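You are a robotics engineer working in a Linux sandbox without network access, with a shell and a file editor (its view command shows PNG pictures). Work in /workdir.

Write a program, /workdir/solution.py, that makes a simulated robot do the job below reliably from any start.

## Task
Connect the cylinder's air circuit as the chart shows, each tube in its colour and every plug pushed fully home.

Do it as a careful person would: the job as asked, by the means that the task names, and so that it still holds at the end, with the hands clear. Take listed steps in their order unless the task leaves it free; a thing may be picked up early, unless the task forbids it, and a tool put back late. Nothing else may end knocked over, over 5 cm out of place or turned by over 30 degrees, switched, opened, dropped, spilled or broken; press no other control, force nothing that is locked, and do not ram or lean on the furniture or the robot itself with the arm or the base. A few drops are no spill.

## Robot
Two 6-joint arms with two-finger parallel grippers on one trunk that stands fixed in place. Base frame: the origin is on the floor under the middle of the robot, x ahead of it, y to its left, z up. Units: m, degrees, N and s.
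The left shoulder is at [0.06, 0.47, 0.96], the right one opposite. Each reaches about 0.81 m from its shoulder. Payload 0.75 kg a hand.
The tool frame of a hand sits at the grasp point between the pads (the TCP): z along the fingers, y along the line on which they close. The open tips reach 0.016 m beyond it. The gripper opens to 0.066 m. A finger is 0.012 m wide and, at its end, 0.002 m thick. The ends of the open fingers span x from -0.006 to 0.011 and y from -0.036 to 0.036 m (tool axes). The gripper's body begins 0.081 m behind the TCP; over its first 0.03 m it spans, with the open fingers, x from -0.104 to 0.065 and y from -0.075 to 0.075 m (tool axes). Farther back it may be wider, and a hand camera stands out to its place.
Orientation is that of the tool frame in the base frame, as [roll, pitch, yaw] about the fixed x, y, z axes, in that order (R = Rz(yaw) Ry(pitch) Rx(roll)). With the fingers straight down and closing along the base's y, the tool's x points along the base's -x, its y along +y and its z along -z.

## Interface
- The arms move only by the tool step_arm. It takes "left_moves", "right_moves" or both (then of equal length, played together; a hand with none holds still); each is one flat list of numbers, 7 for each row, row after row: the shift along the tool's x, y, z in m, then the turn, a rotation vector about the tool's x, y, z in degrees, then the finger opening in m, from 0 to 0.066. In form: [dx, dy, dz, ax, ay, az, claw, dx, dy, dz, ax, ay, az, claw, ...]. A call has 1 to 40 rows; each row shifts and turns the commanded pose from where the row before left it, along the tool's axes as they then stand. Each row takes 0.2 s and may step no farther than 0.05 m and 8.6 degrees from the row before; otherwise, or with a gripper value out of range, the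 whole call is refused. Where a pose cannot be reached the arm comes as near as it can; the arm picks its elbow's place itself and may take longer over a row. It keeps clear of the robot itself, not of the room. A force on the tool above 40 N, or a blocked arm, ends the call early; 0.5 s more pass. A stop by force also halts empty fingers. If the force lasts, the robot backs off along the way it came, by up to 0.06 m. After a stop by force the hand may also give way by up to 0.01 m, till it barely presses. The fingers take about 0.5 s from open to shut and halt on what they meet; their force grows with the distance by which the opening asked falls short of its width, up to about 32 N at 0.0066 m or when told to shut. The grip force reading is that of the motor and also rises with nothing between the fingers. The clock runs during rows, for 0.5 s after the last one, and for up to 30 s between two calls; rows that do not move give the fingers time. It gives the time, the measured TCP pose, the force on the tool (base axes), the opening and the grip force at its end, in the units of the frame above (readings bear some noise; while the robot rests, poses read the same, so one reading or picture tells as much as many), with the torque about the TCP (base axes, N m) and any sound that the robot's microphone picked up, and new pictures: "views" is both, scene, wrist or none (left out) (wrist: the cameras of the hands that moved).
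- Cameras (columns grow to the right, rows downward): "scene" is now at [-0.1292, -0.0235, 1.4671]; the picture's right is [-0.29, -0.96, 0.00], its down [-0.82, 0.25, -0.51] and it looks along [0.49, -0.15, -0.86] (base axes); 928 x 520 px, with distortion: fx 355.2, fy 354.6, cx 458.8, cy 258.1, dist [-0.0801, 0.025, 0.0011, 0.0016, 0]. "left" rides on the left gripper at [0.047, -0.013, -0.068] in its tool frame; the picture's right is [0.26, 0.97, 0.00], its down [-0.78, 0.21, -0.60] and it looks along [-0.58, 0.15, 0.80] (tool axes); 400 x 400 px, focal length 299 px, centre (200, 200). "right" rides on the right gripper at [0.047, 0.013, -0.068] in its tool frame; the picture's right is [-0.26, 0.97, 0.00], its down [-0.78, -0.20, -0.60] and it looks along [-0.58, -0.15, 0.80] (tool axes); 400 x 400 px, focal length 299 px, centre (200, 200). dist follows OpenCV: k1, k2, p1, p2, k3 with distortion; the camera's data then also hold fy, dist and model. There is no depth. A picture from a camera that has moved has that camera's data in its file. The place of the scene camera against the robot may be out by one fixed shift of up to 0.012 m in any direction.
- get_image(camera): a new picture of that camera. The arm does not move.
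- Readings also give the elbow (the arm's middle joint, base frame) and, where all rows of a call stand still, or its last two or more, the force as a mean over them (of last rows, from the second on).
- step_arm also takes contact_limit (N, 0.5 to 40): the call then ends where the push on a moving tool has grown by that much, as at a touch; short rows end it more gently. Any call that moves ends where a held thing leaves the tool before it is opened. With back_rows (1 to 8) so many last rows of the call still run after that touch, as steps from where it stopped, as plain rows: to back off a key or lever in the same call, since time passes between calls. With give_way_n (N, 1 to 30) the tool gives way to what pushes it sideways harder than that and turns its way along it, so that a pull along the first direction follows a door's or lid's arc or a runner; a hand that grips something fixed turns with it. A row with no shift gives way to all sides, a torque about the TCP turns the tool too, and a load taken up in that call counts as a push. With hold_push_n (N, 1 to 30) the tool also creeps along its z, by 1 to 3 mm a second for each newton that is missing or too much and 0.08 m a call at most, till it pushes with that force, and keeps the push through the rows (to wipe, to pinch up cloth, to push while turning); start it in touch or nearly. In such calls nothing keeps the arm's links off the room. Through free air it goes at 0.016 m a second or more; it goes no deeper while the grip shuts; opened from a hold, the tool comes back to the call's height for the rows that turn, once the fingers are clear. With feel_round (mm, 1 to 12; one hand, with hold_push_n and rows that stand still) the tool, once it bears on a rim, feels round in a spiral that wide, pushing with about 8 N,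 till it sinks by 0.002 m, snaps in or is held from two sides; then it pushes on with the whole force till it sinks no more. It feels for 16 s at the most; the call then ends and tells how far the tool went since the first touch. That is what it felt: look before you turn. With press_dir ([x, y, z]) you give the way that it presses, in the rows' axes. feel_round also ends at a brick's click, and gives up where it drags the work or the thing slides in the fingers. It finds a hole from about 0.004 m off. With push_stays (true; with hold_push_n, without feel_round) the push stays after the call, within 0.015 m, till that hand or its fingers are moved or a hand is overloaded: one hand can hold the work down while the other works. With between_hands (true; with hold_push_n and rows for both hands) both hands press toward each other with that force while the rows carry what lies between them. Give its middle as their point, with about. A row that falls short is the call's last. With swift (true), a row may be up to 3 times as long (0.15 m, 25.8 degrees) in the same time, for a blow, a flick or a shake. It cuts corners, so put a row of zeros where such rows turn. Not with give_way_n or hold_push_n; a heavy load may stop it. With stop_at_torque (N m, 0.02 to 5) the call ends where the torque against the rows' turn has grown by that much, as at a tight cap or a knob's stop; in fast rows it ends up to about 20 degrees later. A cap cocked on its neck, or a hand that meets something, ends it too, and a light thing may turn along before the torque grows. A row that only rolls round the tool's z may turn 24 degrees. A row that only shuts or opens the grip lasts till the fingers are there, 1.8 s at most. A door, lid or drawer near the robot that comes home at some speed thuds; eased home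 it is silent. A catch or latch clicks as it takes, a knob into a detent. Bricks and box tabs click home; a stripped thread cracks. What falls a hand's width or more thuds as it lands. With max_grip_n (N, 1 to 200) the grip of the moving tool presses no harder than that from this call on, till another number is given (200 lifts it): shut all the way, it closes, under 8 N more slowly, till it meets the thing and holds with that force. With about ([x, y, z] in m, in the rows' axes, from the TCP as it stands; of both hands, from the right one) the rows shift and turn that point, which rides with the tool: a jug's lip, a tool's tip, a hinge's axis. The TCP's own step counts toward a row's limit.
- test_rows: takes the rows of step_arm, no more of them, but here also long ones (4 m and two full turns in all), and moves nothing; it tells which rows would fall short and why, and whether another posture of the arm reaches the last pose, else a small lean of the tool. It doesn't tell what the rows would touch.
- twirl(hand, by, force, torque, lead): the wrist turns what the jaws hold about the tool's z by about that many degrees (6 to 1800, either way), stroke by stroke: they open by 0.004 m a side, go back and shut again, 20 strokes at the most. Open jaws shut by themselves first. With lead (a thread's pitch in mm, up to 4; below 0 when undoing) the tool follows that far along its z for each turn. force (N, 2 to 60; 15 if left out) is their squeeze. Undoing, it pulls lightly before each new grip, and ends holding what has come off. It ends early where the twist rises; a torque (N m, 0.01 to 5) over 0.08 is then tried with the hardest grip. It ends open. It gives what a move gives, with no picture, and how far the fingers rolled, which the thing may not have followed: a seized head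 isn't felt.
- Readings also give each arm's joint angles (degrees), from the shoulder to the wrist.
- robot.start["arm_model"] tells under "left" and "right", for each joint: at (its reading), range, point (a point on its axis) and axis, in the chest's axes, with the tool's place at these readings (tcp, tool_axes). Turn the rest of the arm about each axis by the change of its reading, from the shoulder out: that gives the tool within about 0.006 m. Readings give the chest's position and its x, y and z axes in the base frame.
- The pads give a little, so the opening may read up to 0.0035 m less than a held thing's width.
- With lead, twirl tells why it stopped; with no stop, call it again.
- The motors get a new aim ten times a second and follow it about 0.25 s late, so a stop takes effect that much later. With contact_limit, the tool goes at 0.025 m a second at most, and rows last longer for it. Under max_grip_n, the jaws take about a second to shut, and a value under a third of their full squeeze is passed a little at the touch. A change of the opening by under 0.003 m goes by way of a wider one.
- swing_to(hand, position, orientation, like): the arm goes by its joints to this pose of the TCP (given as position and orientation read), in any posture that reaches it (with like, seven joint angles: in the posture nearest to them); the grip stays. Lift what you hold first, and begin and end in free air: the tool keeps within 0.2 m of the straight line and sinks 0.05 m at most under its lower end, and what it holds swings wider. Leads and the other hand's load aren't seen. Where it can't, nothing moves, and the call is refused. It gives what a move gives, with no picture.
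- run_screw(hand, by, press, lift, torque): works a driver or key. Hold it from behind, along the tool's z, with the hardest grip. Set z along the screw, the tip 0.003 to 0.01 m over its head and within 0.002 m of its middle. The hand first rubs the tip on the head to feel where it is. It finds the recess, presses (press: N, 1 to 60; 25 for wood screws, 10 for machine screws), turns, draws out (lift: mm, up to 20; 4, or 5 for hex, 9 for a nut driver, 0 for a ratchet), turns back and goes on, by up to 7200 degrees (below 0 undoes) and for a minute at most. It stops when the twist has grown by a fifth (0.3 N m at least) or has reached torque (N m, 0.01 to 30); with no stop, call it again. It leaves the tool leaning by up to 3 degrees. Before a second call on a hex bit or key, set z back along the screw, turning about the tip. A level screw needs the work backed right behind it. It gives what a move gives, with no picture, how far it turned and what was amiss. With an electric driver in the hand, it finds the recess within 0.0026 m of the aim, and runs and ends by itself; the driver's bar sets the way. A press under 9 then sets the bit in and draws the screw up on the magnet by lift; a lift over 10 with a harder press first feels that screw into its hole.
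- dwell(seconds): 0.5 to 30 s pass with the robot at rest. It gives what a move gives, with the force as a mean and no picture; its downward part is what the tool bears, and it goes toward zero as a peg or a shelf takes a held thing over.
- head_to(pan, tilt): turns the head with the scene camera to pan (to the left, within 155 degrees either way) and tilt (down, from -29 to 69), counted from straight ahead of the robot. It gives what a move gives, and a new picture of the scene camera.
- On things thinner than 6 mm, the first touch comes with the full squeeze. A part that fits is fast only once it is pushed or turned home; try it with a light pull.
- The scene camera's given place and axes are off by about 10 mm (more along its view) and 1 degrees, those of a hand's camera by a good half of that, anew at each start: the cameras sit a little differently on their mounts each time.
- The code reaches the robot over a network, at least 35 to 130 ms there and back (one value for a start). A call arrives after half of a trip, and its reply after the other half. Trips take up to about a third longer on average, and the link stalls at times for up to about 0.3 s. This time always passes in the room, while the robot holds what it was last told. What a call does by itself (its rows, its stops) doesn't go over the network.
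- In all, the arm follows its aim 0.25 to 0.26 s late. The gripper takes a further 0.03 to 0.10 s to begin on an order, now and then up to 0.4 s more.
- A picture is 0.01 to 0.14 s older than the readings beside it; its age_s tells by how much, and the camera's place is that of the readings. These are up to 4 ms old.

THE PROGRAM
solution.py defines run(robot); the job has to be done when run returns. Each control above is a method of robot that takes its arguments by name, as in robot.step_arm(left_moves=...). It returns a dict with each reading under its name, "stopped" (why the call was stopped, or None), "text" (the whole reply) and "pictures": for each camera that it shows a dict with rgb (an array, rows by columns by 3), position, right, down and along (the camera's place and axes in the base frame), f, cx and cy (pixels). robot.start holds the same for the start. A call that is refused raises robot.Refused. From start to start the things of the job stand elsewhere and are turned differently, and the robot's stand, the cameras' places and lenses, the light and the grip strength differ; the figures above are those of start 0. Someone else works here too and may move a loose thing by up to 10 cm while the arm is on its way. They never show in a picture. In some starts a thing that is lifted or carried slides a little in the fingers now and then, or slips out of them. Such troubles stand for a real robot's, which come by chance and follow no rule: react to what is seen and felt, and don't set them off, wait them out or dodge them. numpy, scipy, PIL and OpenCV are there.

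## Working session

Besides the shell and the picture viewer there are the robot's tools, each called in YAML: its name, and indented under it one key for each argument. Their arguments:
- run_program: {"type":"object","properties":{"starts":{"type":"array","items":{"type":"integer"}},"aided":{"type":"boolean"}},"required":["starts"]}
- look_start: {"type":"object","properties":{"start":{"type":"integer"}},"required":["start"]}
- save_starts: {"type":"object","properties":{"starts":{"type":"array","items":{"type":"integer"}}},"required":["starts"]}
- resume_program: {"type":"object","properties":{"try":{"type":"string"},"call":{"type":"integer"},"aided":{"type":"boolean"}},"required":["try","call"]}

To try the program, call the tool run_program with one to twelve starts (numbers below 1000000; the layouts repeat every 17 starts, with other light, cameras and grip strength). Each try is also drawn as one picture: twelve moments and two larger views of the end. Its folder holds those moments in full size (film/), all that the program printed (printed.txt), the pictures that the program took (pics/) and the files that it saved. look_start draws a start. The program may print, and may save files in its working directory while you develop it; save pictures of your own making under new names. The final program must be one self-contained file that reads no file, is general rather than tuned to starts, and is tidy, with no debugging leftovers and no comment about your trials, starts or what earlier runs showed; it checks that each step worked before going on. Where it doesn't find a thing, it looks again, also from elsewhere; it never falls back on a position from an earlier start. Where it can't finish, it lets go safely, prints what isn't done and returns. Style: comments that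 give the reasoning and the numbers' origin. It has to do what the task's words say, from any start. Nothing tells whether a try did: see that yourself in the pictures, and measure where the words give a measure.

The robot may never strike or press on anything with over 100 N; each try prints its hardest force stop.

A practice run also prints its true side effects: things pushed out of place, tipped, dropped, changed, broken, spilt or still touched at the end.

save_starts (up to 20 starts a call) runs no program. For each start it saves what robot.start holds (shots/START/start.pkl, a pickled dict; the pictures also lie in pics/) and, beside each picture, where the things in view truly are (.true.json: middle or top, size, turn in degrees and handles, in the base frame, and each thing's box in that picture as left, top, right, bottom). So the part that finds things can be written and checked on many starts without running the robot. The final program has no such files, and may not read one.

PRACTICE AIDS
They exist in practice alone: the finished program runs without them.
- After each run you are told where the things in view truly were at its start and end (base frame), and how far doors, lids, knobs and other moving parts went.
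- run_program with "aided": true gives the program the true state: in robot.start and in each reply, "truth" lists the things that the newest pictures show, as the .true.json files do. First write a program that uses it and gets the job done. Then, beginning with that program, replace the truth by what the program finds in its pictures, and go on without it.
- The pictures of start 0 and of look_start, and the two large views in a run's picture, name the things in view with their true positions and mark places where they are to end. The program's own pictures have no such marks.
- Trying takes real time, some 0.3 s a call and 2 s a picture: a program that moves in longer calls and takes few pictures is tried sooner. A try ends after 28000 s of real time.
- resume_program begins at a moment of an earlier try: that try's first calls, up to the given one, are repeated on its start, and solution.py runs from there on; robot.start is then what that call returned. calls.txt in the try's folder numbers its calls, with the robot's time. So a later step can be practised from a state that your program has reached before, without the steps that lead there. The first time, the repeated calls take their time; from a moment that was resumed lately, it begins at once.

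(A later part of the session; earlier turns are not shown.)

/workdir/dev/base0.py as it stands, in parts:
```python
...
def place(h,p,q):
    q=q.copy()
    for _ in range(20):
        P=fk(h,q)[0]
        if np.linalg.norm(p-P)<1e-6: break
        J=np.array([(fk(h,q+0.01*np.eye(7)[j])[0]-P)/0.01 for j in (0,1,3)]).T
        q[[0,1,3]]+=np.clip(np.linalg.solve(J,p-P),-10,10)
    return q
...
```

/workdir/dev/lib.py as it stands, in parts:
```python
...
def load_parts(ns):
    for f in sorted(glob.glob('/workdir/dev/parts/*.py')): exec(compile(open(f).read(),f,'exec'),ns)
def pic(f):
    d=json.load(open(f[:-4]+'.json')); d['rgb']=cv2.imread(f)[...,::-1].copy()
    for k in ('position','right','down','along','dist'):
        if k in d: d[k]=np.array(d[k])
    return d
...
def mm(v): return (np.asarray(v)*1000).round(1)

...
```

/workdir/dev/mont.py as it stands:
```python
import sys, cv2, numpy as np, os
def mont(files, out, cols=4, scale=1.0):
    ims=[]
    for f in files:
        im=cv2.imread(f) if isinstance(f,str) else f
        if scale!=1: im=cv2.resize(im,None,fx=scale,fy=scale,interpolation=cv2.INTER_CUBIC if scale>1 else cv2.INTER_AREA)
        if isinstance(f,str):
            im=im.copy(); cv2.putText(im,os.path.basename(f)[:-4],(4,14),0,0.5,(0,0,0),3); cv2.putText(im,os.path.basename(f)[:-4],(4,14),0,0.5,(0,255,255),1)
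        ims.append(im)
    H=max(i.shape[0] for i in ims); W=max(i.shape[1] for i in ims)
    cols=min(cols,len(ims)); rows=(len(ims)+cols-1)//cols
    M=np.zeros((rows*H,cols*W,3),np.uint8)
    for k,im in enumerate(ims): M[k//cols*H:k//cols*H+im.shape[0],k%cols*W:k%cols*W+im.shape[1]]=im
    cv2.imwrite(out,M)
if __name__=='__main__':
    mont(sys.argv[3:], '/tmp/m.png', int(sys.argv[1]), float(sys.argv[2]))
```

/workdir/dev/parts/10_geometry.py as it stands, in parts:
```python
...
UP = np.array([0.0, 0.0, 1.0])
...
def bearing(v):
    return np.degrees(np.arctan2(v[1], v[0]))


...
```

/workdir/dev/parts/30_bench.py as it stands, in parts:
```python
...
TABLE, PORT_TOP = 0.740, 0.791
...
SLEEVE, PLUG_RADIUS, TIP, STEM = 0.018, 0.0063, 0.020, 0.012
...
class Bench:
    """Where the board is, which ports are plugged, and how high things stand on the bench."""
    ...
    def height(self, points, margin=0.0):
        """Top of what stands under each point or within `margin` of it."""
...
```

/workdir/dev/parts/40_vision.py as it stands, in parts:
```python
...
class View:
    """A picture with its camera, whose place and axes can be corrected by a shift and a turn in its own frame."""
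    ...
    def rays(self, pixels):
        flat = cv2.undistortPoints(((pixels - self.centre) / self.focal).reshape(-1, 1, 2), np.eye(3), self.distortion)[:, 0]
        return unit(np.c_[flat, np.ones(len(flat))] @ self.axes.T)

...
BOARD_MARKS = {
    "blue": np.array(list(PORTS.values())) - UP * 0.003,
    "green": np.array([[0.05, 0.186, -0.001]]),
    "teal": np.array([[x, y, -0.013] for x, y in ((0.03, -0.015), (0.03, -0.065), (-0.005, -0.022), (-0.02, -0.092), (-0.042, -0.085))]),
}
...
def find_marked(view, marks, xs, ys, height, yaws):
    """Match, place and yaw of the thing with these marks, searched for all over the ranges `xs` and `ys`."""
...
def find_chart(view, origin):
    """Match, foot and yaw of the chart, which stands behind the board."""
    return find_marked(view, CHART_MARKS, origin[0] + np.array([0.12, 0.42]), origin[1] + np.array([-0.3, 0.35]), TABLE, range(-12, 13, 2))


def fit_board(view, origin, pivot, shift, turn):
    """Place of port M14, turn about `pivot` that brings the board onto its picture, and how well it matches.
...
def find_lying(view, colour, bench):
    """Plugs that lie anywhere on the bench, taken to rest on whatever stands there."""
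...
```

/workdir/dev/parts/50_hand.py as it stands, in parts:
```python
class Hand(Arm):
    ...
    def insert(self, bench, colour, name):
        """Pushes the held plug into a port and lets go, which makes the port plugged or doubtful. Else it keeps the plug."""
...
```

View /tmp/m.png

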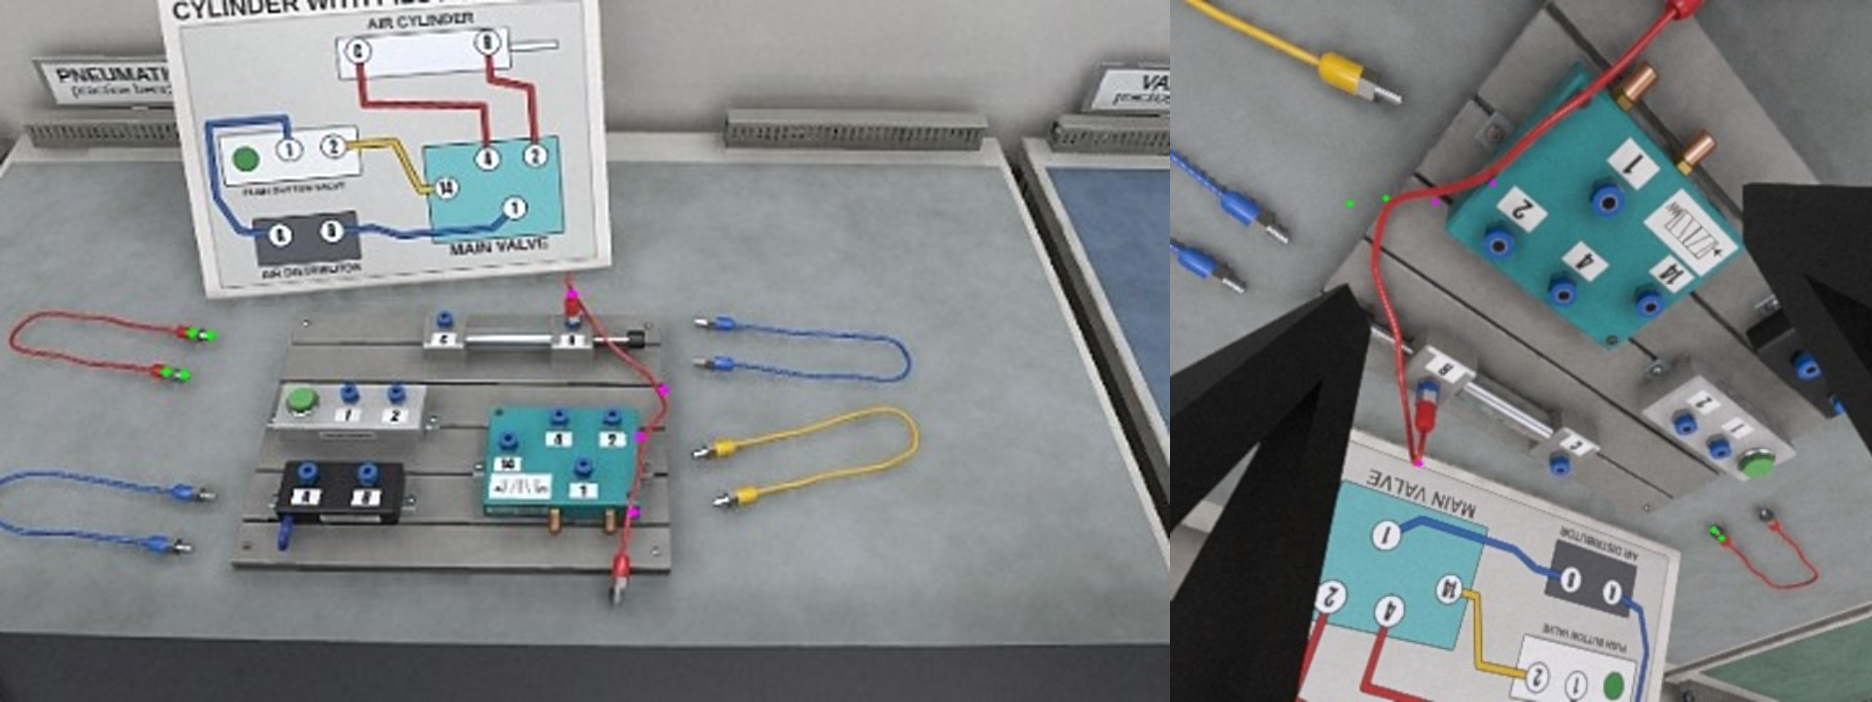

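```bash
cd /workdir && cat dev/lib.py; ls runs/024_start16/pics | head -80 | tr '\n' ' '; grep -n 'get_image\|head_to' runs/024_start16/calls.txt | sed -n 1,60p | cut -c1-100 | grep -i scene
```

```text
import glob,os,json,pickle,sys
import numpy as np, cv2
def load_parts(ns):
    for f in sorted(glob.glob('/workdir/dev/parts/*.py')): exec(compile(open(f).read(),f,'exec'),ns)
def pic(f):
    d=json.load(open(f[:-4]+'.json')); d['rgb']=cv2.imread(f)[...,::-1].copy()
    for k in ('position','right','down','along','dist'):
        if k in d: d[k]=np.array(d[k])
    return d
M14S=[(.481,-.074),(.478,-.057),(.442,-.009),(.425,.069),(.469,.039),(.39,-.018),(.388,-.09),(.378,-.085),(.37,-.005),(.37,-.084),(.46,-.005),(.424,.052),(.378,-.067),(.487,-.106),(.436,-.082),(.363,-.129),(.382,.077)]
def pics(run):
    P=pickle.load(open('/workdir/runs/%s/pics.pkl'%run,'rb'))
    for p in P: p['pic']['rgb']=cv2.imdecode(p['pic'].pop('png'),1); p['run']=run
    return P
def bgr(p): return np.ascontiguousarray(p['rgb'][...,::-1])
def label(im,t):
    im=im.copy(); cv2.putText(im,t,(4,14),0,0.5,(0,0,0),3); cv2.putText(im,t,(4,14),0,0.5,(0,255,255),1); return im
from mont import mont
def calls(run,a,b,h):
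    for n,name,kw,r in pickle.load(open('/workdir/runs/%s/log.pkl'%run,'rb')):
        if a<=n<=b: print(n,name,len(kw.get(h+'_moves',[]))//7,r.get('t'),r.get(h+'_position'),r.get(h+'_force'),r.get(h+'_finger_gap'),r.get(h+'_grip_force'),r.get(h+'_joint angles'),r.get('stopped'))

def dots(im,view,pts,col,s=1,r=1):
    for u in view.project(np.asarray(pts).reshape(-1,3)):
        if np.all(np.abs(u)<5000): cv2.circle(im,tuple(np.round(((u+0.5)*s-0.5)*8).astype(int)),int(r*8),col,-1,cv2.LINE_AA,3)
def mm(v): return (np.asarray(v)*1000).round(1)

def hand_shots(run,side):
    """(call, picture file, last reading) for each get_image of that hand"""
    L=pickle.load(open('/workdir/runs/%s/log.pkl'%run,'rb'))
    fs=sorted(glob.glob('/workdir/runs/%s/pics/*_%s.png'%(run,side)),key=lambda f:int(os.path.basename(f).split('_')[0]))[1:]
    out=[]; last=None
    for n,name,kw,r in L:
        if side+'_position' in r: last=r
        if name=='get_image' and kw['camera']==side: out.append((n,fs[len(out)],last))
    return out
000_left.json 000_left.png 000_right.json 000_right.png 000_scene.json 000_scene.png 006_scene.json 006_scene.png 008_left.json 008_left.png 010_left.json 010_left.png 014_left.json 014_left.png 016_left.json 016_left.png 018_left.json 018_left.png 024_right.json 024_right.png 026_right.json 026_right.png 030_right.json 030_right.png 032_right.json 032_right.png 035_right.json 035_right.png 040_scene.json 040_scene.png 043_left.json 043_left.png 045_left.json 045_left.png 051_left.json 051_left.png 058_left.json 058_left.png 061_left.json 061_left.png 063_left.json 063_left.png 065_left.json 065_left.png 068_left.json 068_left.png 091_scene.json 091_scene.png 093_right.json 093_right.png 098_scene.json 098_scene.png 101_right.json 101_right.png 106_scene.json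 106_scene.png 108_right.json 108_right.png 113_scene.json 113_scene.png 115_right.json 115_right.png 120_scene.json 120_scene.png 122_right.json 122_right.png 127_scene.json 127_scene.png 129_right.json 129_right.png 134_scene.json 134_scene.png 136_right.json 136_right.png 141_scene.json 141_scene.png 143_right.json 143_right.png 148_scene.json 148_scene.png 
```

```bash
cd /workdir && cat > /tmp/t1.py <<'E'
import sys; sys.path.insert(0,'/workdir/dev')
from lib import *
ns={}; load_parts(ns); globals().update({k:v for k,v in ns.items() if not k.startswith('__')})
ns['dbg']=lambda *a:None; ns['dbg_pic']=lambda *a:None; ns['mm']=mm
def scene(f):
    view=View(pic(f))
    origin=find_marked(view,BOARD_MARKS,(0.25,0.65),(-0.35,0.3),PORT_TOP,[0])[1]
    origin,turn,match=fit_board(view,origin,view.place,0.008,0.8)
    view.axes,view.place=turn.T@view.axes,view.place+UP*(PORT_TOP-origin[2]); origin[2]=PORT_TOP
    return view,Bench(origin,*find_chart(view,origin)[1:])
if __name__=='__main__':
    view,b=scene('runs/024_start16/pics/091_scene.png'); b.plugged={'R'}
    for m,p in find_lying(view,'red',b)[:12]: print('%.2f'%m,mm(p.middle-b.origin),round(bearing(p.tip)))
    ray=view.rays(np.array([[230+620/2.6,130+572/2.6]]))[0]
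    levels = np.arange(PORT_TOP - 0.013, TABLE - 0.001, -0.002)
    line = view.place + np.outer((levels + PLUG_RADIUS - view.place[2]) / ray[2], ray)
    for l,p in zip(levels,line): print(round(l,3),mm(p-b.origin),b.height(p))
E
python3 /tmp/t1.py
```

```text
0.82 [111.7 342.8 -44.7] -100
0.78 [162.9 331.2 -44.7] -100
0.55 [  24.1 -113.   -28.7] 140
0.54 [ -53.5 -105.9  -28.7] -20
0.53 [  324.4 -1374.6   -44.7] -40
0.50 [  293.9 -1398.    -44.7] 140
0.49 [  77.4 -136.3  -28.7] -140
0.49 [214.2 -49.9 -44.7] -170
0.48 [  324.6 -1399.3   -44.7] -40
0.47 [151.7 519.5 -44.7] 60
0.47 [ 107.2 -119.4  -28.7] 20
0.46 [  648.1 -1703.4   -44.7] 160
0.778 [-122.3  -93.7   -6.7] 0.74
0.776 [-121.2  -93.8   -8.7] 0.74
0.774 [-120.1  -93.8  -10.7] 0.74
0.772 [-119.   -93.9  -12.7] 0.74
0.77 [-117.9  -94.   -14.7] 0.74
0.768 [-116.8  -94.   -16.7] 0.74
0.766 [-115.7  -94.1  -18.7] 0.74
0.764 [-114.6  -94.1  -20.7] 0.74
0.762 [-113.6  -94.2  -22.7] 0.74
0.76 [-112.5  -94.3  -24.7] 0.74
0.758 [-111.4  -94.3  -26.7] 0.74
0.756 [-110.3  -94.4  -28.7] 0.74
0.754 [-109.2  -94.4  -30.7] 0.74
0.752 [-108.1  -94.5  -32.7] 0.74
0.75 [-107.   -94.5  -34.7] 0.74
0.748 [-105.9  -94.6  -36.7] 0.74
0.746 [-104.9  -94.7  -38.7] 0.74
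0.744 [-103.8  -94.7  -40.7] 0.74
0.742 [-102.7  -94.8  -42.7] 0.74
0.74 [-101.6  -94.8  -44.7] 0.74
```

```bash
cd /workdir && cat runs/02[34]_*/dbg.txt | awk '$2=="near"{print $3,$4}' | python3 -c "
import sys,numpy as np
a=np.loadtxt(sys.stdin); H,x,y=np.histogram2d(a[:,0],a[:,1],[np.arange(0.3,1.5,0.1),np.arange(-0.05,0.7,0.05)])
print('     ',' '.join('%4.2f'%v for v in y[:-1]))
for xi,h in zip(x,H): print('%4.2f '%xi,' '.join('%4d'%v for v in h))
"; for s in 113 115 15 114; do echo == $s; grep -E 'MOVE|grasp|near|down|put down|scene |missed' runs/024_start$s/dbg.txt | cut -c1-200 > /tmp/x_$s.txt; done; sed -n 1,60p /tmp/x_113.txt
```

```text
      -0.05 0.00 0.05 0.10 0.15 0.20 0.25 0.30 0.35 0.40 0.45 0.50 0.55 0.60
0.30     0    0    0    0    0    0    0    1    0    0    0    0    0    0
0.40     0    0    0    0    0    0    0    0    0    0    0    0    0    0
0.50     0    0    0    0    0    0    0    0    0    0    0    0    0    0
0.60     0    0    1    4    6   15    4    0    0    0    0    0    0    0
0.70     0    0    1    1    6   15    2    0    0    0    0    0    0    0
0.80     0    0    0    0    0    1    0    2    4    0    4    0    3    0
0.90     0    0    0    1    0    0    0    0    0    2    3    3    0    0
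1.00     0    0    0    0    0    0    1    0    6   13   25   17    0    0
1.10     0    0    0    0    0    1    2    0    5   28   68   42   13    1
1.20     0    0    0    0    0    0    0    1    1   68  149  120   30   10
1.30     0    0    0    0    0    0    0    0    1    9   25   28   61   16
== 113
== 115
== 15
== 114
 33 bench [0.431 0.028 0.791] scene error [-2.7  7.6  0. ] [array([ 0.3, -2.9,  2.6]), array([-0.3,  2.9,  2.5])]
 34 scene red 0.0 (30,307) -100; 0.0 (82,299) -100; 0.0 (141,299) -100; 0.0 (193,289) -100; 3.3 (44,479) -160; 3.9 (170,475) 180;
 34 MOVE red hand over right R 5.1 ('left', 65, False, 0, 0, 0, 0.026, 0.003) [ 30.  307.1 -44.7] (array([ -15. , -319.5]), -120)
 36   near 1.26 0.48 [ 3.7 -6.3 -0.9] yaw -100->-93 pitch 0
 36   grasp ('left', 65, False, 0, 0, 0, 0.026, 0.003)
 38   near 1.30 0.50 [0.  2.7 3.9] yaw -93->-92 pitch 1
 41   down [-0.7 -0.2  0.3] [-2.   0.   2.7]
 48   near 1.15 0.49 [16.6 74.7  1.8] yaw -180->-103 pitch -86
 50   near 1.35 0.49 [ 2.3 -3.3 -1.3] yaw -103->-102 pitch -83
 52   near 1.36 0.57 [-0.6 -3.6  0.7] yaw -102->-86 pitch -87
 54   near 1.37 0.58 [ 0.2  0.2 -0.1] yaw -86->-76 pitch -88
 56   near 1.36 0.55 [ 2.4 -4.1 -2.8] yaw -76->-105 pitch -85
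 58   near 1.36 0.54 [0.6 0.7 0.2] yaw -105->-41 pitch -88
111 scene red 56.0 (0,-199) 140; 8.5 (71,-36) 180;
111 MOVE red lay down right M2 20.4 ('right', 105, False, 0, -8, 0, 0.026, 0.003) [ 71.4 -36.7 -28.7] None
113   near 0.75 0.22 [  7.5  -2.6 -16. ] yaw 180->175 pitch 51
113   near 0.73 0.23 [-11.8 -32.5 -35.9] yaw 180->-175 pitch 60
113   near 0.64 0.28 [25.5 -5.5  7.3] yaw 180->178 pitch 35
113   grasp ('right', 105, False, 10, -8, 0, 0.026, 0.003)
117 scene red 52.0 (-10,-200) 140; 8.0 (76,-41) 178;
117 MOVE red lay down right M2 21.3 ('right', 105, False, 0, -12, 0, 0.019, 0.002) [ 76.5 -41.1 -28.7] None
119   near 0.75 0.20 [-24.1 -22.8 -28.7] yaw 178->-120 pitch 5
123 scene red 48.0 (14,-188) 130; 17.1 (71,-38) 178; 57.1 (60,-114) 100;
123 MOVE red lay down right M2 30.5 ('right', 105, False, 0, -12, 0, 0.019, 0.002) [ 71.5 -38.7 -28.7] None
125   near 0.75 0.20 [-18.5 -32.6 -25.7] yaw 178->-123 pitch 6
125   near 0.73 0.24 [-10.7 -13.  -13.9] yaw 178->76 pitch 50
129 scene red 56.0 (-10,-200) 140; 64.2 (52,-118) 80; 60.4 (63,-157) -90;
129 MOVE red plug in right M2 56.0 ('right', 55, False, 0, 0, 0, 0.026, 0.003) [ -10.6 -200.1  -44.7] None
131   near 1.27 0.53 [25.1 12.4 -3.5] yaw 140->126 pitch 3
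131   grasp ('right', 55, False, 0, 0, 0, 0.026, 0.003)
137 scene red 52.0 (14,-184) 130; 62.1 (64,-112) 90;
137 MOVE red plug in right M2 52.0 ('right', 55, False, 0, 0, 0, 0.026, 0.003) [  14.5 -184.7  -44.7] None
139   near 1.22 0.49 [-26.4 -10.9  -3.2] yaw 130->127 pitch 4
139   grasp ('right', 55, False, 0, 0, 0, 0.026, 0.003)
145 scene red 52.0 (6,-188) 127; 56.8 (77,-153) -80;
145 MOVE red plug in right M2 53.3 ('right', 52, False, -10, 0, 0, 0.026, 0.003) [   6.5 -188.1  -44.7] None
147   near 1.28 0.50 [-2.2 -2.6 -3.9] yaw 127->126 pitch 5
147   grasp ('right', 52, False, -10, 0, 0, 0.026, 0.003)
149   near 1.31 0.53 [-0.1  1.1  0.5] yaw 126->125 pitch 6
152   down [-0.1 -0.4  0.5] [-4.5 -1.7  1.9]
178 scene red 0.0 (141,299) -100; 0.0 (197,291) -90; 5.0 (56,-67) 140; 6.4 (87,-99) -50; 4.0 (168,472) -170;
178 MOVE red plug in left C 0.9 ('left', 55, False, 0, 0, 0, 0.026, 0.003) [141.8 299.1 -44.7] (array([ 86.2, 374.3]), 100)
180   near 1.25 0.49 [ 1.2 -5.5  4.3] yaw -100->-96 pitch 4
180   grasp ('left', 55, False, 0, 0, 0, 0.026, 0.003)
182   near 1.31 0.50 [0.3 2.2 0.5] yaw -96->-96 pitch 4
184   down [-1.   0.1  0.7] [-8.9 -0.6  5.1]
211 scene red 0.0 (250,208) -19; 5.0 (56,-67) 140; 6.2 (87,210) -160; 6.5 (87,-99) -50; 3.1 (141,234) 170; 9.1 (85,165) 150;
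211 MOVE red plug in left M4 0.7 ('left', 55, False, -10, 0, 0, 0.026, 0.003) [250.  208.6 -44.7] None
214   near 1.22 0.50 [-8.3  2.7  3.2] yaw -20->-15 pitch 1
214   grasp ('left', 55, False, -20, 0, 0, 0.026, 0.003)
216   near 1.27 0.49 [1.1 3.5 1.2] yaw -15->-15 pitch 2
218   down [-1.   0.8  0.8] [-6.6  1.8  3.9]
244 scene yellow 0.0 (-85,-220) 70; 0.0 (-32,-232) 70; 3.2 (-121,-401) 170;
244 MOVE yellow plug in right M14 0.2 ('right', 55, False, 0, 0, 0, 0.026, 0.003) [ -85.7 -220.9  -44.7] (array([ -53.8, -305.3]), -100)
246   near 1.10 0.47 [-4.6 -7.2 -2. ] yaw 70->75 pitch 1
246   grasp ('right', 55, False, 0, 0, 0, 0.026, 0.003)
248   near 1.23 0.55 [-1.7  0.  -1.9] yaw 75->75 pitch -1
252   down [-0.5 -0.5  0.1] [-3.9 -2.2  5.3]
278 scene yellow 0.0 (-9,-323) -90; 8.4 (78,1) 80; 9.3 (62,-51) -109; 9.8 (-16,-110) 59; 4.9 (-25,-146) 110; 5.3 (-3,-194) 90;
278 MOVE yellow plug in right P2 0.0 ('right', 55, False, 0, 0, 0, 0.026, 0.003) [  -9.4 -323.4  -44.7] None
```

```bash
cd /workdir && python3 - <<'E'
import cv2,numpy as np
ims=[cv2.resize(cv2.imread('runs/024_start113/d%03d_scene_red.jpg'%n)[150:370,380:640],None,fx=2.3,fy=2.3,interpolation=cv2.INTER_CUBIC) for n in (111,117,123,129,137,145)]
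cv2.imwrite('/tmp/m.png',np.vstack([np.hstack(ims[:3]),np.hstack(ims[3:])]))
E
awk '$1>=58 && $1<=150' runs/024_start113/dbg.txt | grep -v near | cut -c1-170 | head -70
```

```text
 58   shift [-0.9 -1.7 10.6] [-0.9 -1.7 10.6]
 64   held 0.52 gap 0.0118 ahead 3.8 deep 6.6 y 0.2 slant 58 side 1
 76   held 0.51 gap 0.0115 ahead 3.9 deep 6.5 y 0.1 slant 58 side 1
 76   port R 0.62 [-6.3  3.8  2.7] tip [-18.3 -33.1   9.8] tilt [-9.1 -4.5]
 78   held 0.55 gap 0.0115 ahead 3.9 deep 6.4 y -0.0 slant 58 side 0
 78   port R 0.61 [-3.8  0.3 -2. ] tip [ -8.2 -16.7  12. ] tilt [-1.9 -2.4]
 80   held 0.54 gap 0.0115 ahead 3.9 deep 6.5 y 0.0 slant 59 side 0
 80   port R 0.56 [ 0.7 -0.7  0.2] tip [-1.   0.5  4.5] tilt [-1.2 -0.8]
 84   settled [0.4 0.1 3.7]
 85   touch [-1.6  2.1 -0.5] [-4.5 -3.7  4.6]
 86   felt [ -1.4   9.5 -11.8] [1.2 1.4 3.6] ): it sank and bears again, or i
 87   pull 3 14.1 [ 2.7 -0.3 -3.2]
 90   held 0.53 gap 0.0115 ahead 3.9 deep 6.4 y 0.1 slant 60 side 1
 90   port R 0.57 [-0.8  2.2 -2.3] tip [-45.7  -8.7  30.6] tilt [-3.2 -1.5]
 92   held 0.51 gap 0.0115 ahead 3.9 deep 6.6 y 0.1 slant 59 side 0
 92   port R 0.54 [ 3.  -0.6 -0.9] tip [-25.4   4.9  11.7] tilt [-0.1 -0. ]
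 94   held 0.55 gap 0.0115 ahead 3.8 deep 6.3 y 0.0 slant 57 side 0
 94   port R 0.56 [ 0.8 -0.6  0.8] tip [0.8 2.6 5.5] tilt [1.8 1.1]
 99   settled [-1.4  0.   2.6]
100   touch [ 0.5  0.6 -0.8] [-3.4 -3.6  3.3]
101   felt [-1.  -1.4 -7.5] [1.7 1.2 3.3] ): it sank and bears again, or i
102   bear 9 0 [0.1 0.6 0.5] [3.8 1.8 9.3]
103   bear 12 0 [ 0.8  1.6 -0.7] [-8.7 -2.8 15.7]
104    heard: snap
104   bear 12 9 [ 1.7  1.  -5.4] [ 3.4  1.6 13.4]
111 chart 0.44 [264.  80. -51.] -4 M14 0.00 M1 0.24 M4 0.37 M2 0.00 C 0.00 R* 0.83 P2 0.00 P1 0.31 B 0.39 A 0.41
111 scene red 56.0 (0,-199) 140; 8.5 (71,-36) 180;
111 MOVE red lay down right M2 20.4 ('right', 105, False, 0, -8, 0, 0.026, 0.003) [ 71.4 -36.7 -28.7] None
113   grasp ('right', 105, False, 10, -8, 0, 0.026, 0.003)
117 chart 0.43 [264.  80. -51.] -4 M14 0.00 M1 0.24 M4 0.37 M2 0.00 C 0.00 R* 0.82 P2 0.00 P1 0.31 B 0.39 A 0.41
117 scene red 52.0 (-10,-200) 140; 8.0 (76,-41) 178;
117 MOVE red lay down right M2 21.3 ('right', 105, False, 0, -12, 0, 0.019, 0.002) [ 76.5 -41.1 -28.7] None
123 chart 0.43 [264.  80. -51.] -4 M14 0.00 M1 0.24 M4 0.37 M2 0.00 C 0.00 R* 0.83 P2 0.01 P1 0.30 B 0.40 A 0.41
123 scene red 48.0 (14,-188) 130; 17.1 (71,-38) 178; 57.1 (60,-114) 100;
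123 MOVE red lay down right M2 30.5 ('right', 105, False, 0, -12, 0, 0.019, 0.002) [ 71.5 -38.7 -28.7] None
129 chart 0.43 [264.  80. -51.] -4 M14 0.00 M1 0.24 M4 0.39 M2 0.00 C 0.00 R* 0.83 P2 0.00 P1 0.30 B 0.39 A 0.41
129 scene red 56.0 (-10,-200) 140; 64.2 (52,-118) 80; 60.4 (63,-157) -90;
129 MOVE red plug in right M2 56.0 ('right', 55, False, 0, 0, 0, 0.026, 0.003) [ -10.6 -200.1  -44.7] None
131   grasp ('right', 55, False, 0, 0, 0, 0.026, 0.003)
137 chart 0.43 [264.  80. -51.] -4 M14 0.00 M1 0.24 M4 0.37 M2 0.00 C 0.00 R* 0.83 P2 0.01 P1 0.30 B 0.40 A 0.41
137 scene red 52.0 (14,-184) 130; 62.1 (64,-112) 90;
137 MOVE red plug in right M2 52.0 ('right', 55, False, 0, 0, 0, 0.026, 0.003) [  14.5 -184.7  -44.7] None
139   grasp ('right', 55, False, 0, 0, 0, 0.026, 0.003)
145 chart 0.43 [264.  80. -51.] -4 M14 0.00 M1 0.24 M4 0.38 M2 0.00 C 0.00 R* 0.83 P2 0.01 P1 0.30 B 0.39 A 0.40
145 scene red 52.0 (6,-188) 127; 56.8 (77,-153) -80;
145 MOVE red plug in right M2 53.3 ('right', 52, False, -10, 0, 0, 0.026, 0.003) [   6.5 -188.1  -44.7] None
147   grasp ('right', 52, False, -10, 0, 0, 0.026, 0.003)
```

View /tmp/m.png

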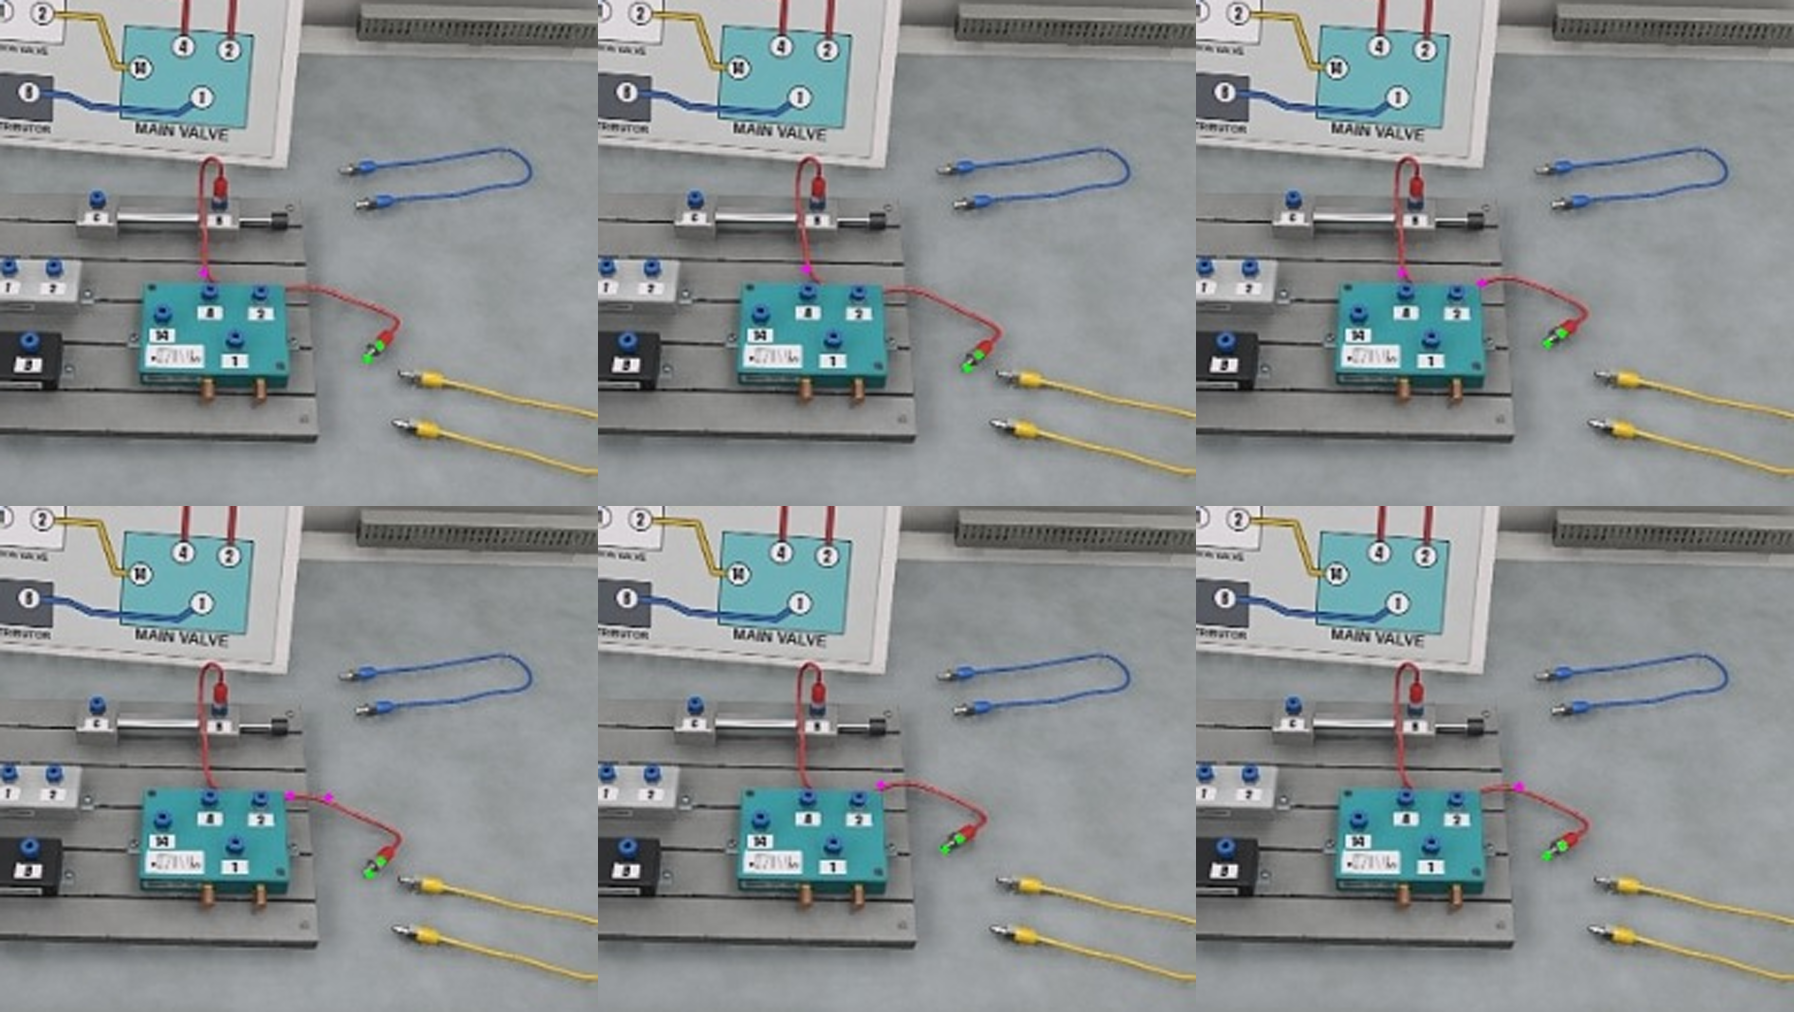

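```bash
cd /workdir && awk '$1>=34 && $1<=125' runs/024_start114/dbg.txt | grep -v 'shift\|chart' | cut -c1-170 | head -60; echo; awk '$1>=330 && $1<=400' runs/024_start114/dbg.txt | grep -v 'shift\|chart' | cut -c1-150
```

```text
 34 scene red 0.0 (16,280) -90; 0.0 (68,279) -90; 0.0 (108,311) -100; 0.0 (163,304) -90; 4.9 (21,466) 70; 5.0 (72,327) 80;
 34 MOVE red hand over right R 5.0 ('left', 65, False, 0, 0, 0, 0.026, 0.003) [ 16.6 280.2 -44.7] (array([  34. , -342.3]), -110)
 36   near 1.30 0.48 [-3.1 -9.6  1.7] yaw -90->-89 pitch 3
 36   grasp ('left', 65, False, 0, 0, 0, 0.026, 0.003)
 38   near 1.33 0.50 [1.9 1.  0.9] yaw -89->-89 pitch 2
 40   down [-2.4 -0.2 -0.1] [-5.1  4.6  9.5]
 43   held 0.58 gap 0.0114 ahead 1.1 deep 6.4 y 0.1 slant 64 side -0
 48   near 1.10 0.45 [-12.3  98.1  13.9] yaw -180->-120 pitch -89
 50   near 1.09 0.44 [ 36.4  62.2 -12.6] yaw -120->-106 pitch -80
 52   near 1.10 0.44 [ 29.9  67.9 -11.6] yaw -106->-107 pitch -79
 54   near 0.99 0.50 [27.5 68.7 -8.8] yaw -107->44 pitch -85
 56   near 1.00 0.50 [36.3 62.8 -8.2] yaw 44->50 pitch -85
 58   near 0.88 0.55 [ 30.   60.9 -18.3] yaw 50->-120 pitch -83
 60   near 0.82 0.58 [ 41.2  59.2 -14.3] yaw -120->-4 pitch -89
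 62   near 0.87 0.57 [ 38.   57.5 -16.9] yaw -4->-117 pitch -85
 66   missed, gap 0.0
 68   put down [-50. 290.] -115
 80 scene red 0.0 (-61,299) -160; 0.0 (130,310) -90; 0.0 (103,351) -30; 0.0 (158,301) -100; 3.1 (-86,443) -149; 3.6 (-52,464) 29;
 80 MOVE red hand over right M2 5.0 ('left', 65, False, 0, 0, 0, 0.026, 0.003) [-61.6 299.6 -44.7] (array([ 181. , -356.5]), -60)
 82   near 1.31 0.43 [ -8.2 -11.7   6.6] yaw -160->-167 pitch -6
 82   grasp ('left', 65, False, 0, 0, 0, 0.026, 0.003)
 84   near 1.28 0.47 [ 1.4  1.1 -4.3] yaw -167->-161 pitch -13
 86   down [-0.2  0.1 -0.5] [ 1.4 -0.8  1.4]
 89   held 0.54 gap 0.0134 ahead -2.1 deep 9.0 y -0.1 slant 59 side -4
 93   near 1.10 0.43 [-17.5  90.4  19.5] yaw -180->-60 pitch -89
 95   near 1.32 0.44 [ 9.5 -3.1 -1.9] yaw -60->-75 pitch -88
 97   near 1.30 0.43 [ 0.4 -4.  -0.1] yaw -75->-91 pitch -85
 99   near 1.35 0.58 [ 3.7 -9.7 -2.8] yaw -91->-61 pitch -87
101   near 1.36 0.58 [ 0.2 -0.3  0.3] yaw -61->-3 pitch -86
103   near 1.28 0.57 [-12.    1.8  -4.2] yaw -3->-107 pitch -84
105   near 1.30 0.59 [3.3 0.3 2.4] yaw -107->-106 pitch -84
107   near 1.31 0.59 [0.4 0.7 0. ] yaw -106->-84 pitch -87
113   held 0.50 gap 0.0112 ahead 6.2 deep 7.3 y -0.0 slant 57 side 1
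125   held 0.52 gap 0.0112 ahead 6.1 deep 7.0 y 0.1 slant 55 side 2
125   port M2 0.51 [-19.2  10.7   6.8] tip [  3.6 -40.6  12. ] tilt [0.4 2.8]

330   held 0.47 gap 0.0114 ahead 1.7 deep 4.8 y -0.3 slant 58 side -2
335   held 0.43 gap 0.0114 ahead 1.9 deep 3.5 y 0.1 slant 55 side -2
335   port P1 0.53 [ 0.7  6.3 -4. ] tip [-12.8  28.2  15.4] tilt [ 0.5 -2.6]
337   held 0.41 gap 0.0114 ahead 2.0 deep 3.3 y 0.1 slant 55 side -1
337   port P1 0.59 [ 0.2 -0.8  0.1] tip [-3.8 22.4 15.2] tilt [ 0.3 -0.1]
339   held 0.42 gap 0.0114 ahead 2.0 deep 3.5 y 0.1 slant 56 side -1
339   port P1 0.62 [-0.9 -1.  -0.2] tip [2.  2.1 6.8] tilt [0.3 0.7]
344   settled [-0.6  0.   1.9]
345   touch [ 1.  -2.4  1.7] [-1.6  1.6  2.3]
346   felt [ 12.6  -3.4 -12.6] [-0.3  0.2  2.1] : it sank and bears again, or is
347   pull 3 4.1 [ 1.7 -0.1 -3.3]
348   pull 6 17.3 [-0.   0.1 -2.7]
351   held 0.41 gap 0.0114 ahead 1.5 deep 3.6 y 0.1 slant 51 side -1
351   port P1 0.58 [-1.   1.4  0.8] tip [-34.1  15.7  31. ] tilt [ 3.2 -4.9]
353   held 0.40 gap 0.0114 ahead 1.9 deep 2.2 y 0.5 slant 52 side -1
353   port P1 0.58 [-0.2 -1.6 -1.9] tip [-26.4   5.3  11.9] tilt [-1.2  0.9]
355   held 0.43 gap 0.0114 ahead 1.5 deep 3.6 y 0.0 slant 51 side -1
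355   port P1 0.56 [1.6 0.9 1.1] tip [-1.2 -0.3  3.5] tilt [ 0.4 -0.2]
360   settled [-1.5 -0.1  2.2]
361   touch [ 1.6 -1.9  2.3] [-0.7  0.6  1.6]
362   felt [ 10.    4.  -12.4] [ 0.1 -0.3  2. ] : it sank and bears again, or is
363   pull 3 5.0 [ 2.7  0.3 -2.5]
364   pull 6 20.7 [ 2.1  0.1 -2.6]
367   held 0.44 gap 0.0114 ahead 1.4 deep 3.0 y 0.1 slant 49 side -1
367   port P1 0.64 [-0.7  1.3 -0.6] tip [ 0.7 34.  25.9] tilt [ 1.  -3.2]
369   held 0.42 gap 0.0114 ahead 1.3 deep 3.4 y 0.0 slant 50 side -2
369   port P1 0.62 [-0.2 -1.5  0.1] tip [ 2.4 33.5 12.3] tilt [-1.7  1. ]
371   held 0.45 gap 0.0114 ahead 1.2 deep 3.7 y 0.1 slant 49 side -1
371   port P1 0.63 [ 0.3 -0.9  1.2] tip [ 1.3 -0.   3.8] tilt [ 0.9 -0.2]
376   settled [-2.5  0.   2.5]
377   touch [ 2.1 -1.5  0.6] [-2.   2.   1.6]
378   felt [ 12.    3.2 -13.5] [-0.1  0.5  2.5] : it sank and bears again, or is
379   pull 3 5.0 [ 1.2 -0.1 -2.3]
380   pull 6 19.5 [ 2.4  1.  -2.3]
383   held 0.30 gap 0.0114 ahead 3.8 deep -3.5 y 2.1 slant 42 side 5
383   held 0.29 gap 0.0114 ahead 3.8 deep -3.5 y 2.1 slant 42 side 5
383   port P1 0.00 [ 0. -0. -0.] tip [-35.9  34.1  25. ] tilt [-1.5 -0.8]
385   held 0.39 gap 0.0114 ahead 0.8 deep 2.8 y 0.2 slant 40 side -0
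385   port P1 0.65 [ 0.3 -0.4 -1. ] tip [-7.6 10.  21.1] tilt [ 7.3 -6.3]
387   held 0.36 gap 0.0114 ahead 1.4 deep 1.7 y 0.5 slant 39 side -1
387   port P1 0.69 [-0.6 -1.1  0.3] tip [2.7 0.5 4.2] tilt [ 0.1 -0.3]
390   settled [0.3 0.5 3.1]
391   touch [ 0.2 -0.3 -2.8] [-0.6 -0.7  3.1]
392   felt [ -0.5   1.8 -10.8] [0.1 0.5 6.5] 
393   bear 9 0 [ 1.1 -0.3 -0.5] [-3.9  1.4 12.7]
394    heard: snap
394   bear 12 0 [ 1.2 -0.1 -3. ] [ 1.2 -1.8 13.9]
```

```bash
cd /workdir && awk '$1>=72 && $1<=175' runs/024_start15/dbg.txt | grep -v 'shift\|chart' | cut -c1-170; echo; grep -E 'MOVE|put down' runs/024_start115/dbg.txt | cut -c1-170;  awk '$1>=160 && $1<=190' runs/024_start115/dbg.txt | grep -v 'shift\|chart' | cut -c1-170
```

```text
 81   held 0.48 gap 0.0112 ahead 4.0 deep 4.8 y -0.1 slant 60 side 1
 81   port R 0.68 [-6.9  3.5  5.8] tip [-15.9 -32.2  11.5] tilt [-15.7  -9.4]
 83   held 0.50 gap 0.0112 ahead 4.0 deep 5.0 y -0.0 slant 61 side 1
 83   port R 0.17 [ 12.6   5.6 -16.4] tip [-23.3 -24.7  23.4] tilt [-13.7 -10.4]
 85   held 0.51 gap 0.0112 ahead 4.2 deep 4.4 y -0.1 slant 61 side 1
 85   port R 0.03 [ 3.3 -2.5  0.7] tip [-5.   6.9  5.6] tilt [-2.5  0.4]
 86   settled [-0.   0.4  2.8]
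 87   touch [ 0.4  0.3 -3.3] [-3.7 -0.8  2.9]
 88   felt [  5.4   0.7 -15. ] [-1.6 -2.1  2.2] ): it sank and bears again, or i
 89   bear 9 0 [-0.6 -0.2 -0.6] [ 0.4 -0.9 10.3]
 90   bear 12 0 [-0.6 -0.4 -1. ] [-3.7  2.4 16.4]
 91   bear 12 9 [ 2.6 -0.9 -1.7] [ 0.4 -0.4 17.5]
 92   bear 15 9 [ 4.2 -1.6 -2.4] [ 2.2  0.1 17.8]
 93   bear 18 9 [ 6.5 -1.8 -3.7] [ 1.6 -0.8 18.2]
 94   pull 3 9.4 [ 3.9 -0.5 -2. ]
 95   pull 6 24.4 [ 1.1 -0.7 -3.7]
 98   held 0.51 gap 0.0114 ahead 1.5 deep 6.1 y -0.0 slant 70 side 1
 98   port R 0.35 [ 4.  -8.5 -0.7] tip [-52.1  -4.5  34.8] tilt [-18.5 -11.3]
100   held 0.51 gap 0.0114 ahead 1.6 deep 6.0 y 0.0 slant 70 side 1
100   port R 0.20 [-0.8 -5.2 -0.2] tip [-20.9   9.1  13.2] tilt [-1.2  0.1]
102   held 0.58 gap 0.0114 ahead 1.6 deep 6.1 y 0.0 slant 70 side 1
102   port R 0.00 [-0.6  1.4 -0.7] tip [1.2 0.1 7.5] tilt [-0.2  0.2]
107   settled [-0.3 -0.3  5.1]
108   touch [ 0.9  0.1 -0.3] [-2.8 -2.4  5.4]
109   felt [  1.8 -16.9 -10.1] [0.7 0.3 0.1] ): it sank and bears again, or i
110   pull 3 3.2 [ 1.5  1.5 -2.3]
111   pull 6 16.7 [ 0.9  1.  -3.4]
114   held 0.50 gap 0.0114 ahead 1.4 deep 6.5 y 0.1 slant 70 side 0
114   port R 0.74 [-5.3  2.9  2.8] tip [ -8.7 -38.9  15.7] tilt [-14.5  -8.7]
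116   held 0.54 gap 0.0114 ahead 1.5 deep 6.5 y 0.1 slant 70 side 1
116   port R 0.72 [ 3.3  2.1 -2.4] tip [ -4.2 -32.2   9.9] tilt [-15.3  -9.7]
118   held 0.51 gap 0.0114 ahead 1.4 deep 6.5 y 0.1 slant 70 side 1
118   port R 0.00 [0.2 0.1 0.7] tip [2.1 3.3 6.2] tilt [-0.8  0.9]
123   settled [-0.2  0.5  4. ]
124   touch [ 0.7 -0.3 -1.1] [-3.4 -2.5  3.7]
125   felt [-2.3  2.1 -8.4] [-2.4 -2.6  2.3] ): it sank and bears again, or i
126   bear 9 0 [-0.7 -0.2 -0.9] [6.6 0.9 7.5]
127   bear 12 0 [-0.7 -0.4 -2.3] [ 0.1 -1.3 15. ]
128    heard: snap
128   bear 12 9 [ 2.1 -1.2 -6.4] [-7.8  0.3 17.3]
135 scene red 0.0 (148,-272) -160; 8.9 (74,-117) 100; 5.6 (139,-208) 140;
135 MOVE red plug in right M2 1.8 ('right', 64, False, 0, 0, 0, 0.026, 0.003) [ 148.6 -272.9  -44.7] None
137   near 1.28 0.44 [ 4.8 -2.9 -4.5] yaw -160->-160 pitch 2
137   grasp ('right', 64, False, 0, 0, 0, 0.026, 0.003)
139   near 1.31 0.45 [-1.6  2.  -1.8] yaw -160->-159 pitch -1
145   down [-0.2 -0.2  1.3] [-4.8  0.   7.1]
148   held 0.55 gap 0.0114 ahead 2.7 deep 5.4 y -0.0 slant 63 side 0
150   held 0.44 gap 0.0114 ahead 2.8 deep 5.1 y 0.1 slant 63 side 1
150   port M2 0.77 [-3.3  2.3  1.8] tip [-12.4 -33.   24.7] tilt [-13.3  -8.9]
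152   held 0.42 gap 0.0114 ahead 2.9 deep 5.6 y 0.1 slant 65 side 1
152   port M2 0.35 [ 4.6 -0.6 -3.4] tip [-15.1 -20.4  11.9] tilt [-14.9 -11.2]
154   held 0.48 gap 0.0114 ahead 2.8 deep 5.2 y -0.0 slant 63 side 1
154   port M2 0.00 [0. 0. 0.] tip [3.6 3.8 8.3] tilt [1.2 1.7]
159   settled [ 0.6 -0.2  5.5]
160   touch [ 2.7  0.9 -0.9] [-1.1 -2.2  2.8]
161   felt [  3.    5.2 -10.8] [-2.5 -2.6  3.4] ): it sank and bears again, or i
162   bear 9 0 [-0.1  0.3 -0.5] [-1.8  0.2 10.8]
163   bear 12 0 [-0.1  0.3 -1. ] [ 4.4  0.1 13.5]
164    heard: snap
164   bear 12 9 [ 0.2 -0.3 -5.3] [-5.4  0.7 11.5]
171 scene red 0.0 (109,319) -90; 0.0 (162,319) -90; 6.4 (60,-75) 130; 10.5 (120,-60) -10;
171 MOVE red plug in left C 1.2 ('left', 55, False, 0, 0, 0, 0.026, 0.003) [109.7 319.1 -44.7] (array([ 34. , 360.3]), 110)
173   near 1.30 0.48 [ 3.7 -1.5 -0.4] yaw -90->-88 pitch 3
173   grasp ('left', 55, False, 0, 0, 0, 0.026, 0.003)
175   near 1.30 0.47 [-0.7  2.1  1.4] yaw -88->-88 pitch 5

 34 MOVE red hand over right R 5.1 ('left', 65, False, 0, 0, 0, 0.026, 0.003) [  7.3 265.6 -44.7] (array([ -15. , -319.5]), -120)
 99 MOVE red plug in right M2 60.0 ('right', 55, False, 0, 0, 0, 0.026, 0.003) [   1.9 -183.2  -44.7] None
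132 MOVE red hand over right M4 5.0 ('left', 65, False, 0, 0, 0, 0.026, 0.003) [168.5 340.5 -44.7] (array([  26., -352.]), -90)
176   put down [ -50. -210.] 65
185 MOVE red plug in right M4 0.0 ('right', 55, False, 0, 0, 0, 0.026, 0.003) [ -46.1 -224.5  -44.7] (array([  26., -352.]), -90)
221 MOVE red plug in right C 0.6 ('right', 58, False, 0, 0, 0, 0.026, 0.003) [  23.6 -325.4  -44.7] None
255 MOVE yellow plug in right M14 0.2 ('right', 55, False, 0, 0, 0, 0.026, 0.003) [ -66.5 -182.8  -44.7] (array([ -53.8, -305.3]), -100)
291 MOVE yellow plug in right P2 0.0 ('right', 55, False, 0, 0, 0, 0.026, 0.003) [ -45.7 -319.5  -44.7] None
327 MOVE blue plug in left P1 0.0 ('left', 55, False, 0, 0, 0, 0.026, 0.003) [-99.8 325.3 -44.7] (array([-56. , 435.3]), 110)
364 MOVE blue plug in left A 0.0 ('left', 55, False, 0, 0, 0, 0.026, 0.003) [-10.4 434.8 -44.7] None
396 MOVE blue plug in right M1 0.0 ('right', 55, False, 0, 0, 0, 0.026, 0.003) [ 176.  -221.8  -44.7] (array([ -26., -374.]), -90)
432 MOVE blue plug in right B 0.7 ('right', 55, False, -10, 0, 0, 0.026, 0.003) [ -66.6 -287.8  -44.7] None
164   held 0.54 gap 0.0113 ahead 4.8 deep 5.9 y -0.1 slant 58 side 0
174    right hand out of reach, approached as far as the arm can: row 15 (row 15: the arm can't take that pose from this posture; short by 0.012 m and 1.0 degrees)
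175    right hand out of reach, approached as far as the arm can: row 1 (row 1: the arm can't take that pose from this posture; short by 0.01 m and 1.0 degrees)
176    right hand out of reach, approached as far as the arm can: row 1 (row 1: the arm can't take that pose from this posture; short by 0.004 m and 1.0 degrees)
176   put down [ -50. -210.] 65
185 scene red 0.0 (-46,-224) 40; 5.4 (90,-112) -80; 3.1 (-79,-258) -130; 8.7 (71,-23) 180; 4.2 (-52,-303) -59; 9.3 (79,-73) 110;
185 MOVE red plug in right M4 0.0 ('right', 55, False, 0, 0, 0, 0.026, 0.003) [ -46.1 -224.5  -44.7] (array([  26., -352.]), -90)
187   near 1.18 0.48 [-7.2  2.9 -0.8] yaw 40->48 pitch 3
187   grasp ('right', 55, False, 0, 0, 0, 0.026, 0.003)
189   near 1.19 0.55 [0.3 1.9 0.5] yaw 48->49 pitch 3
```

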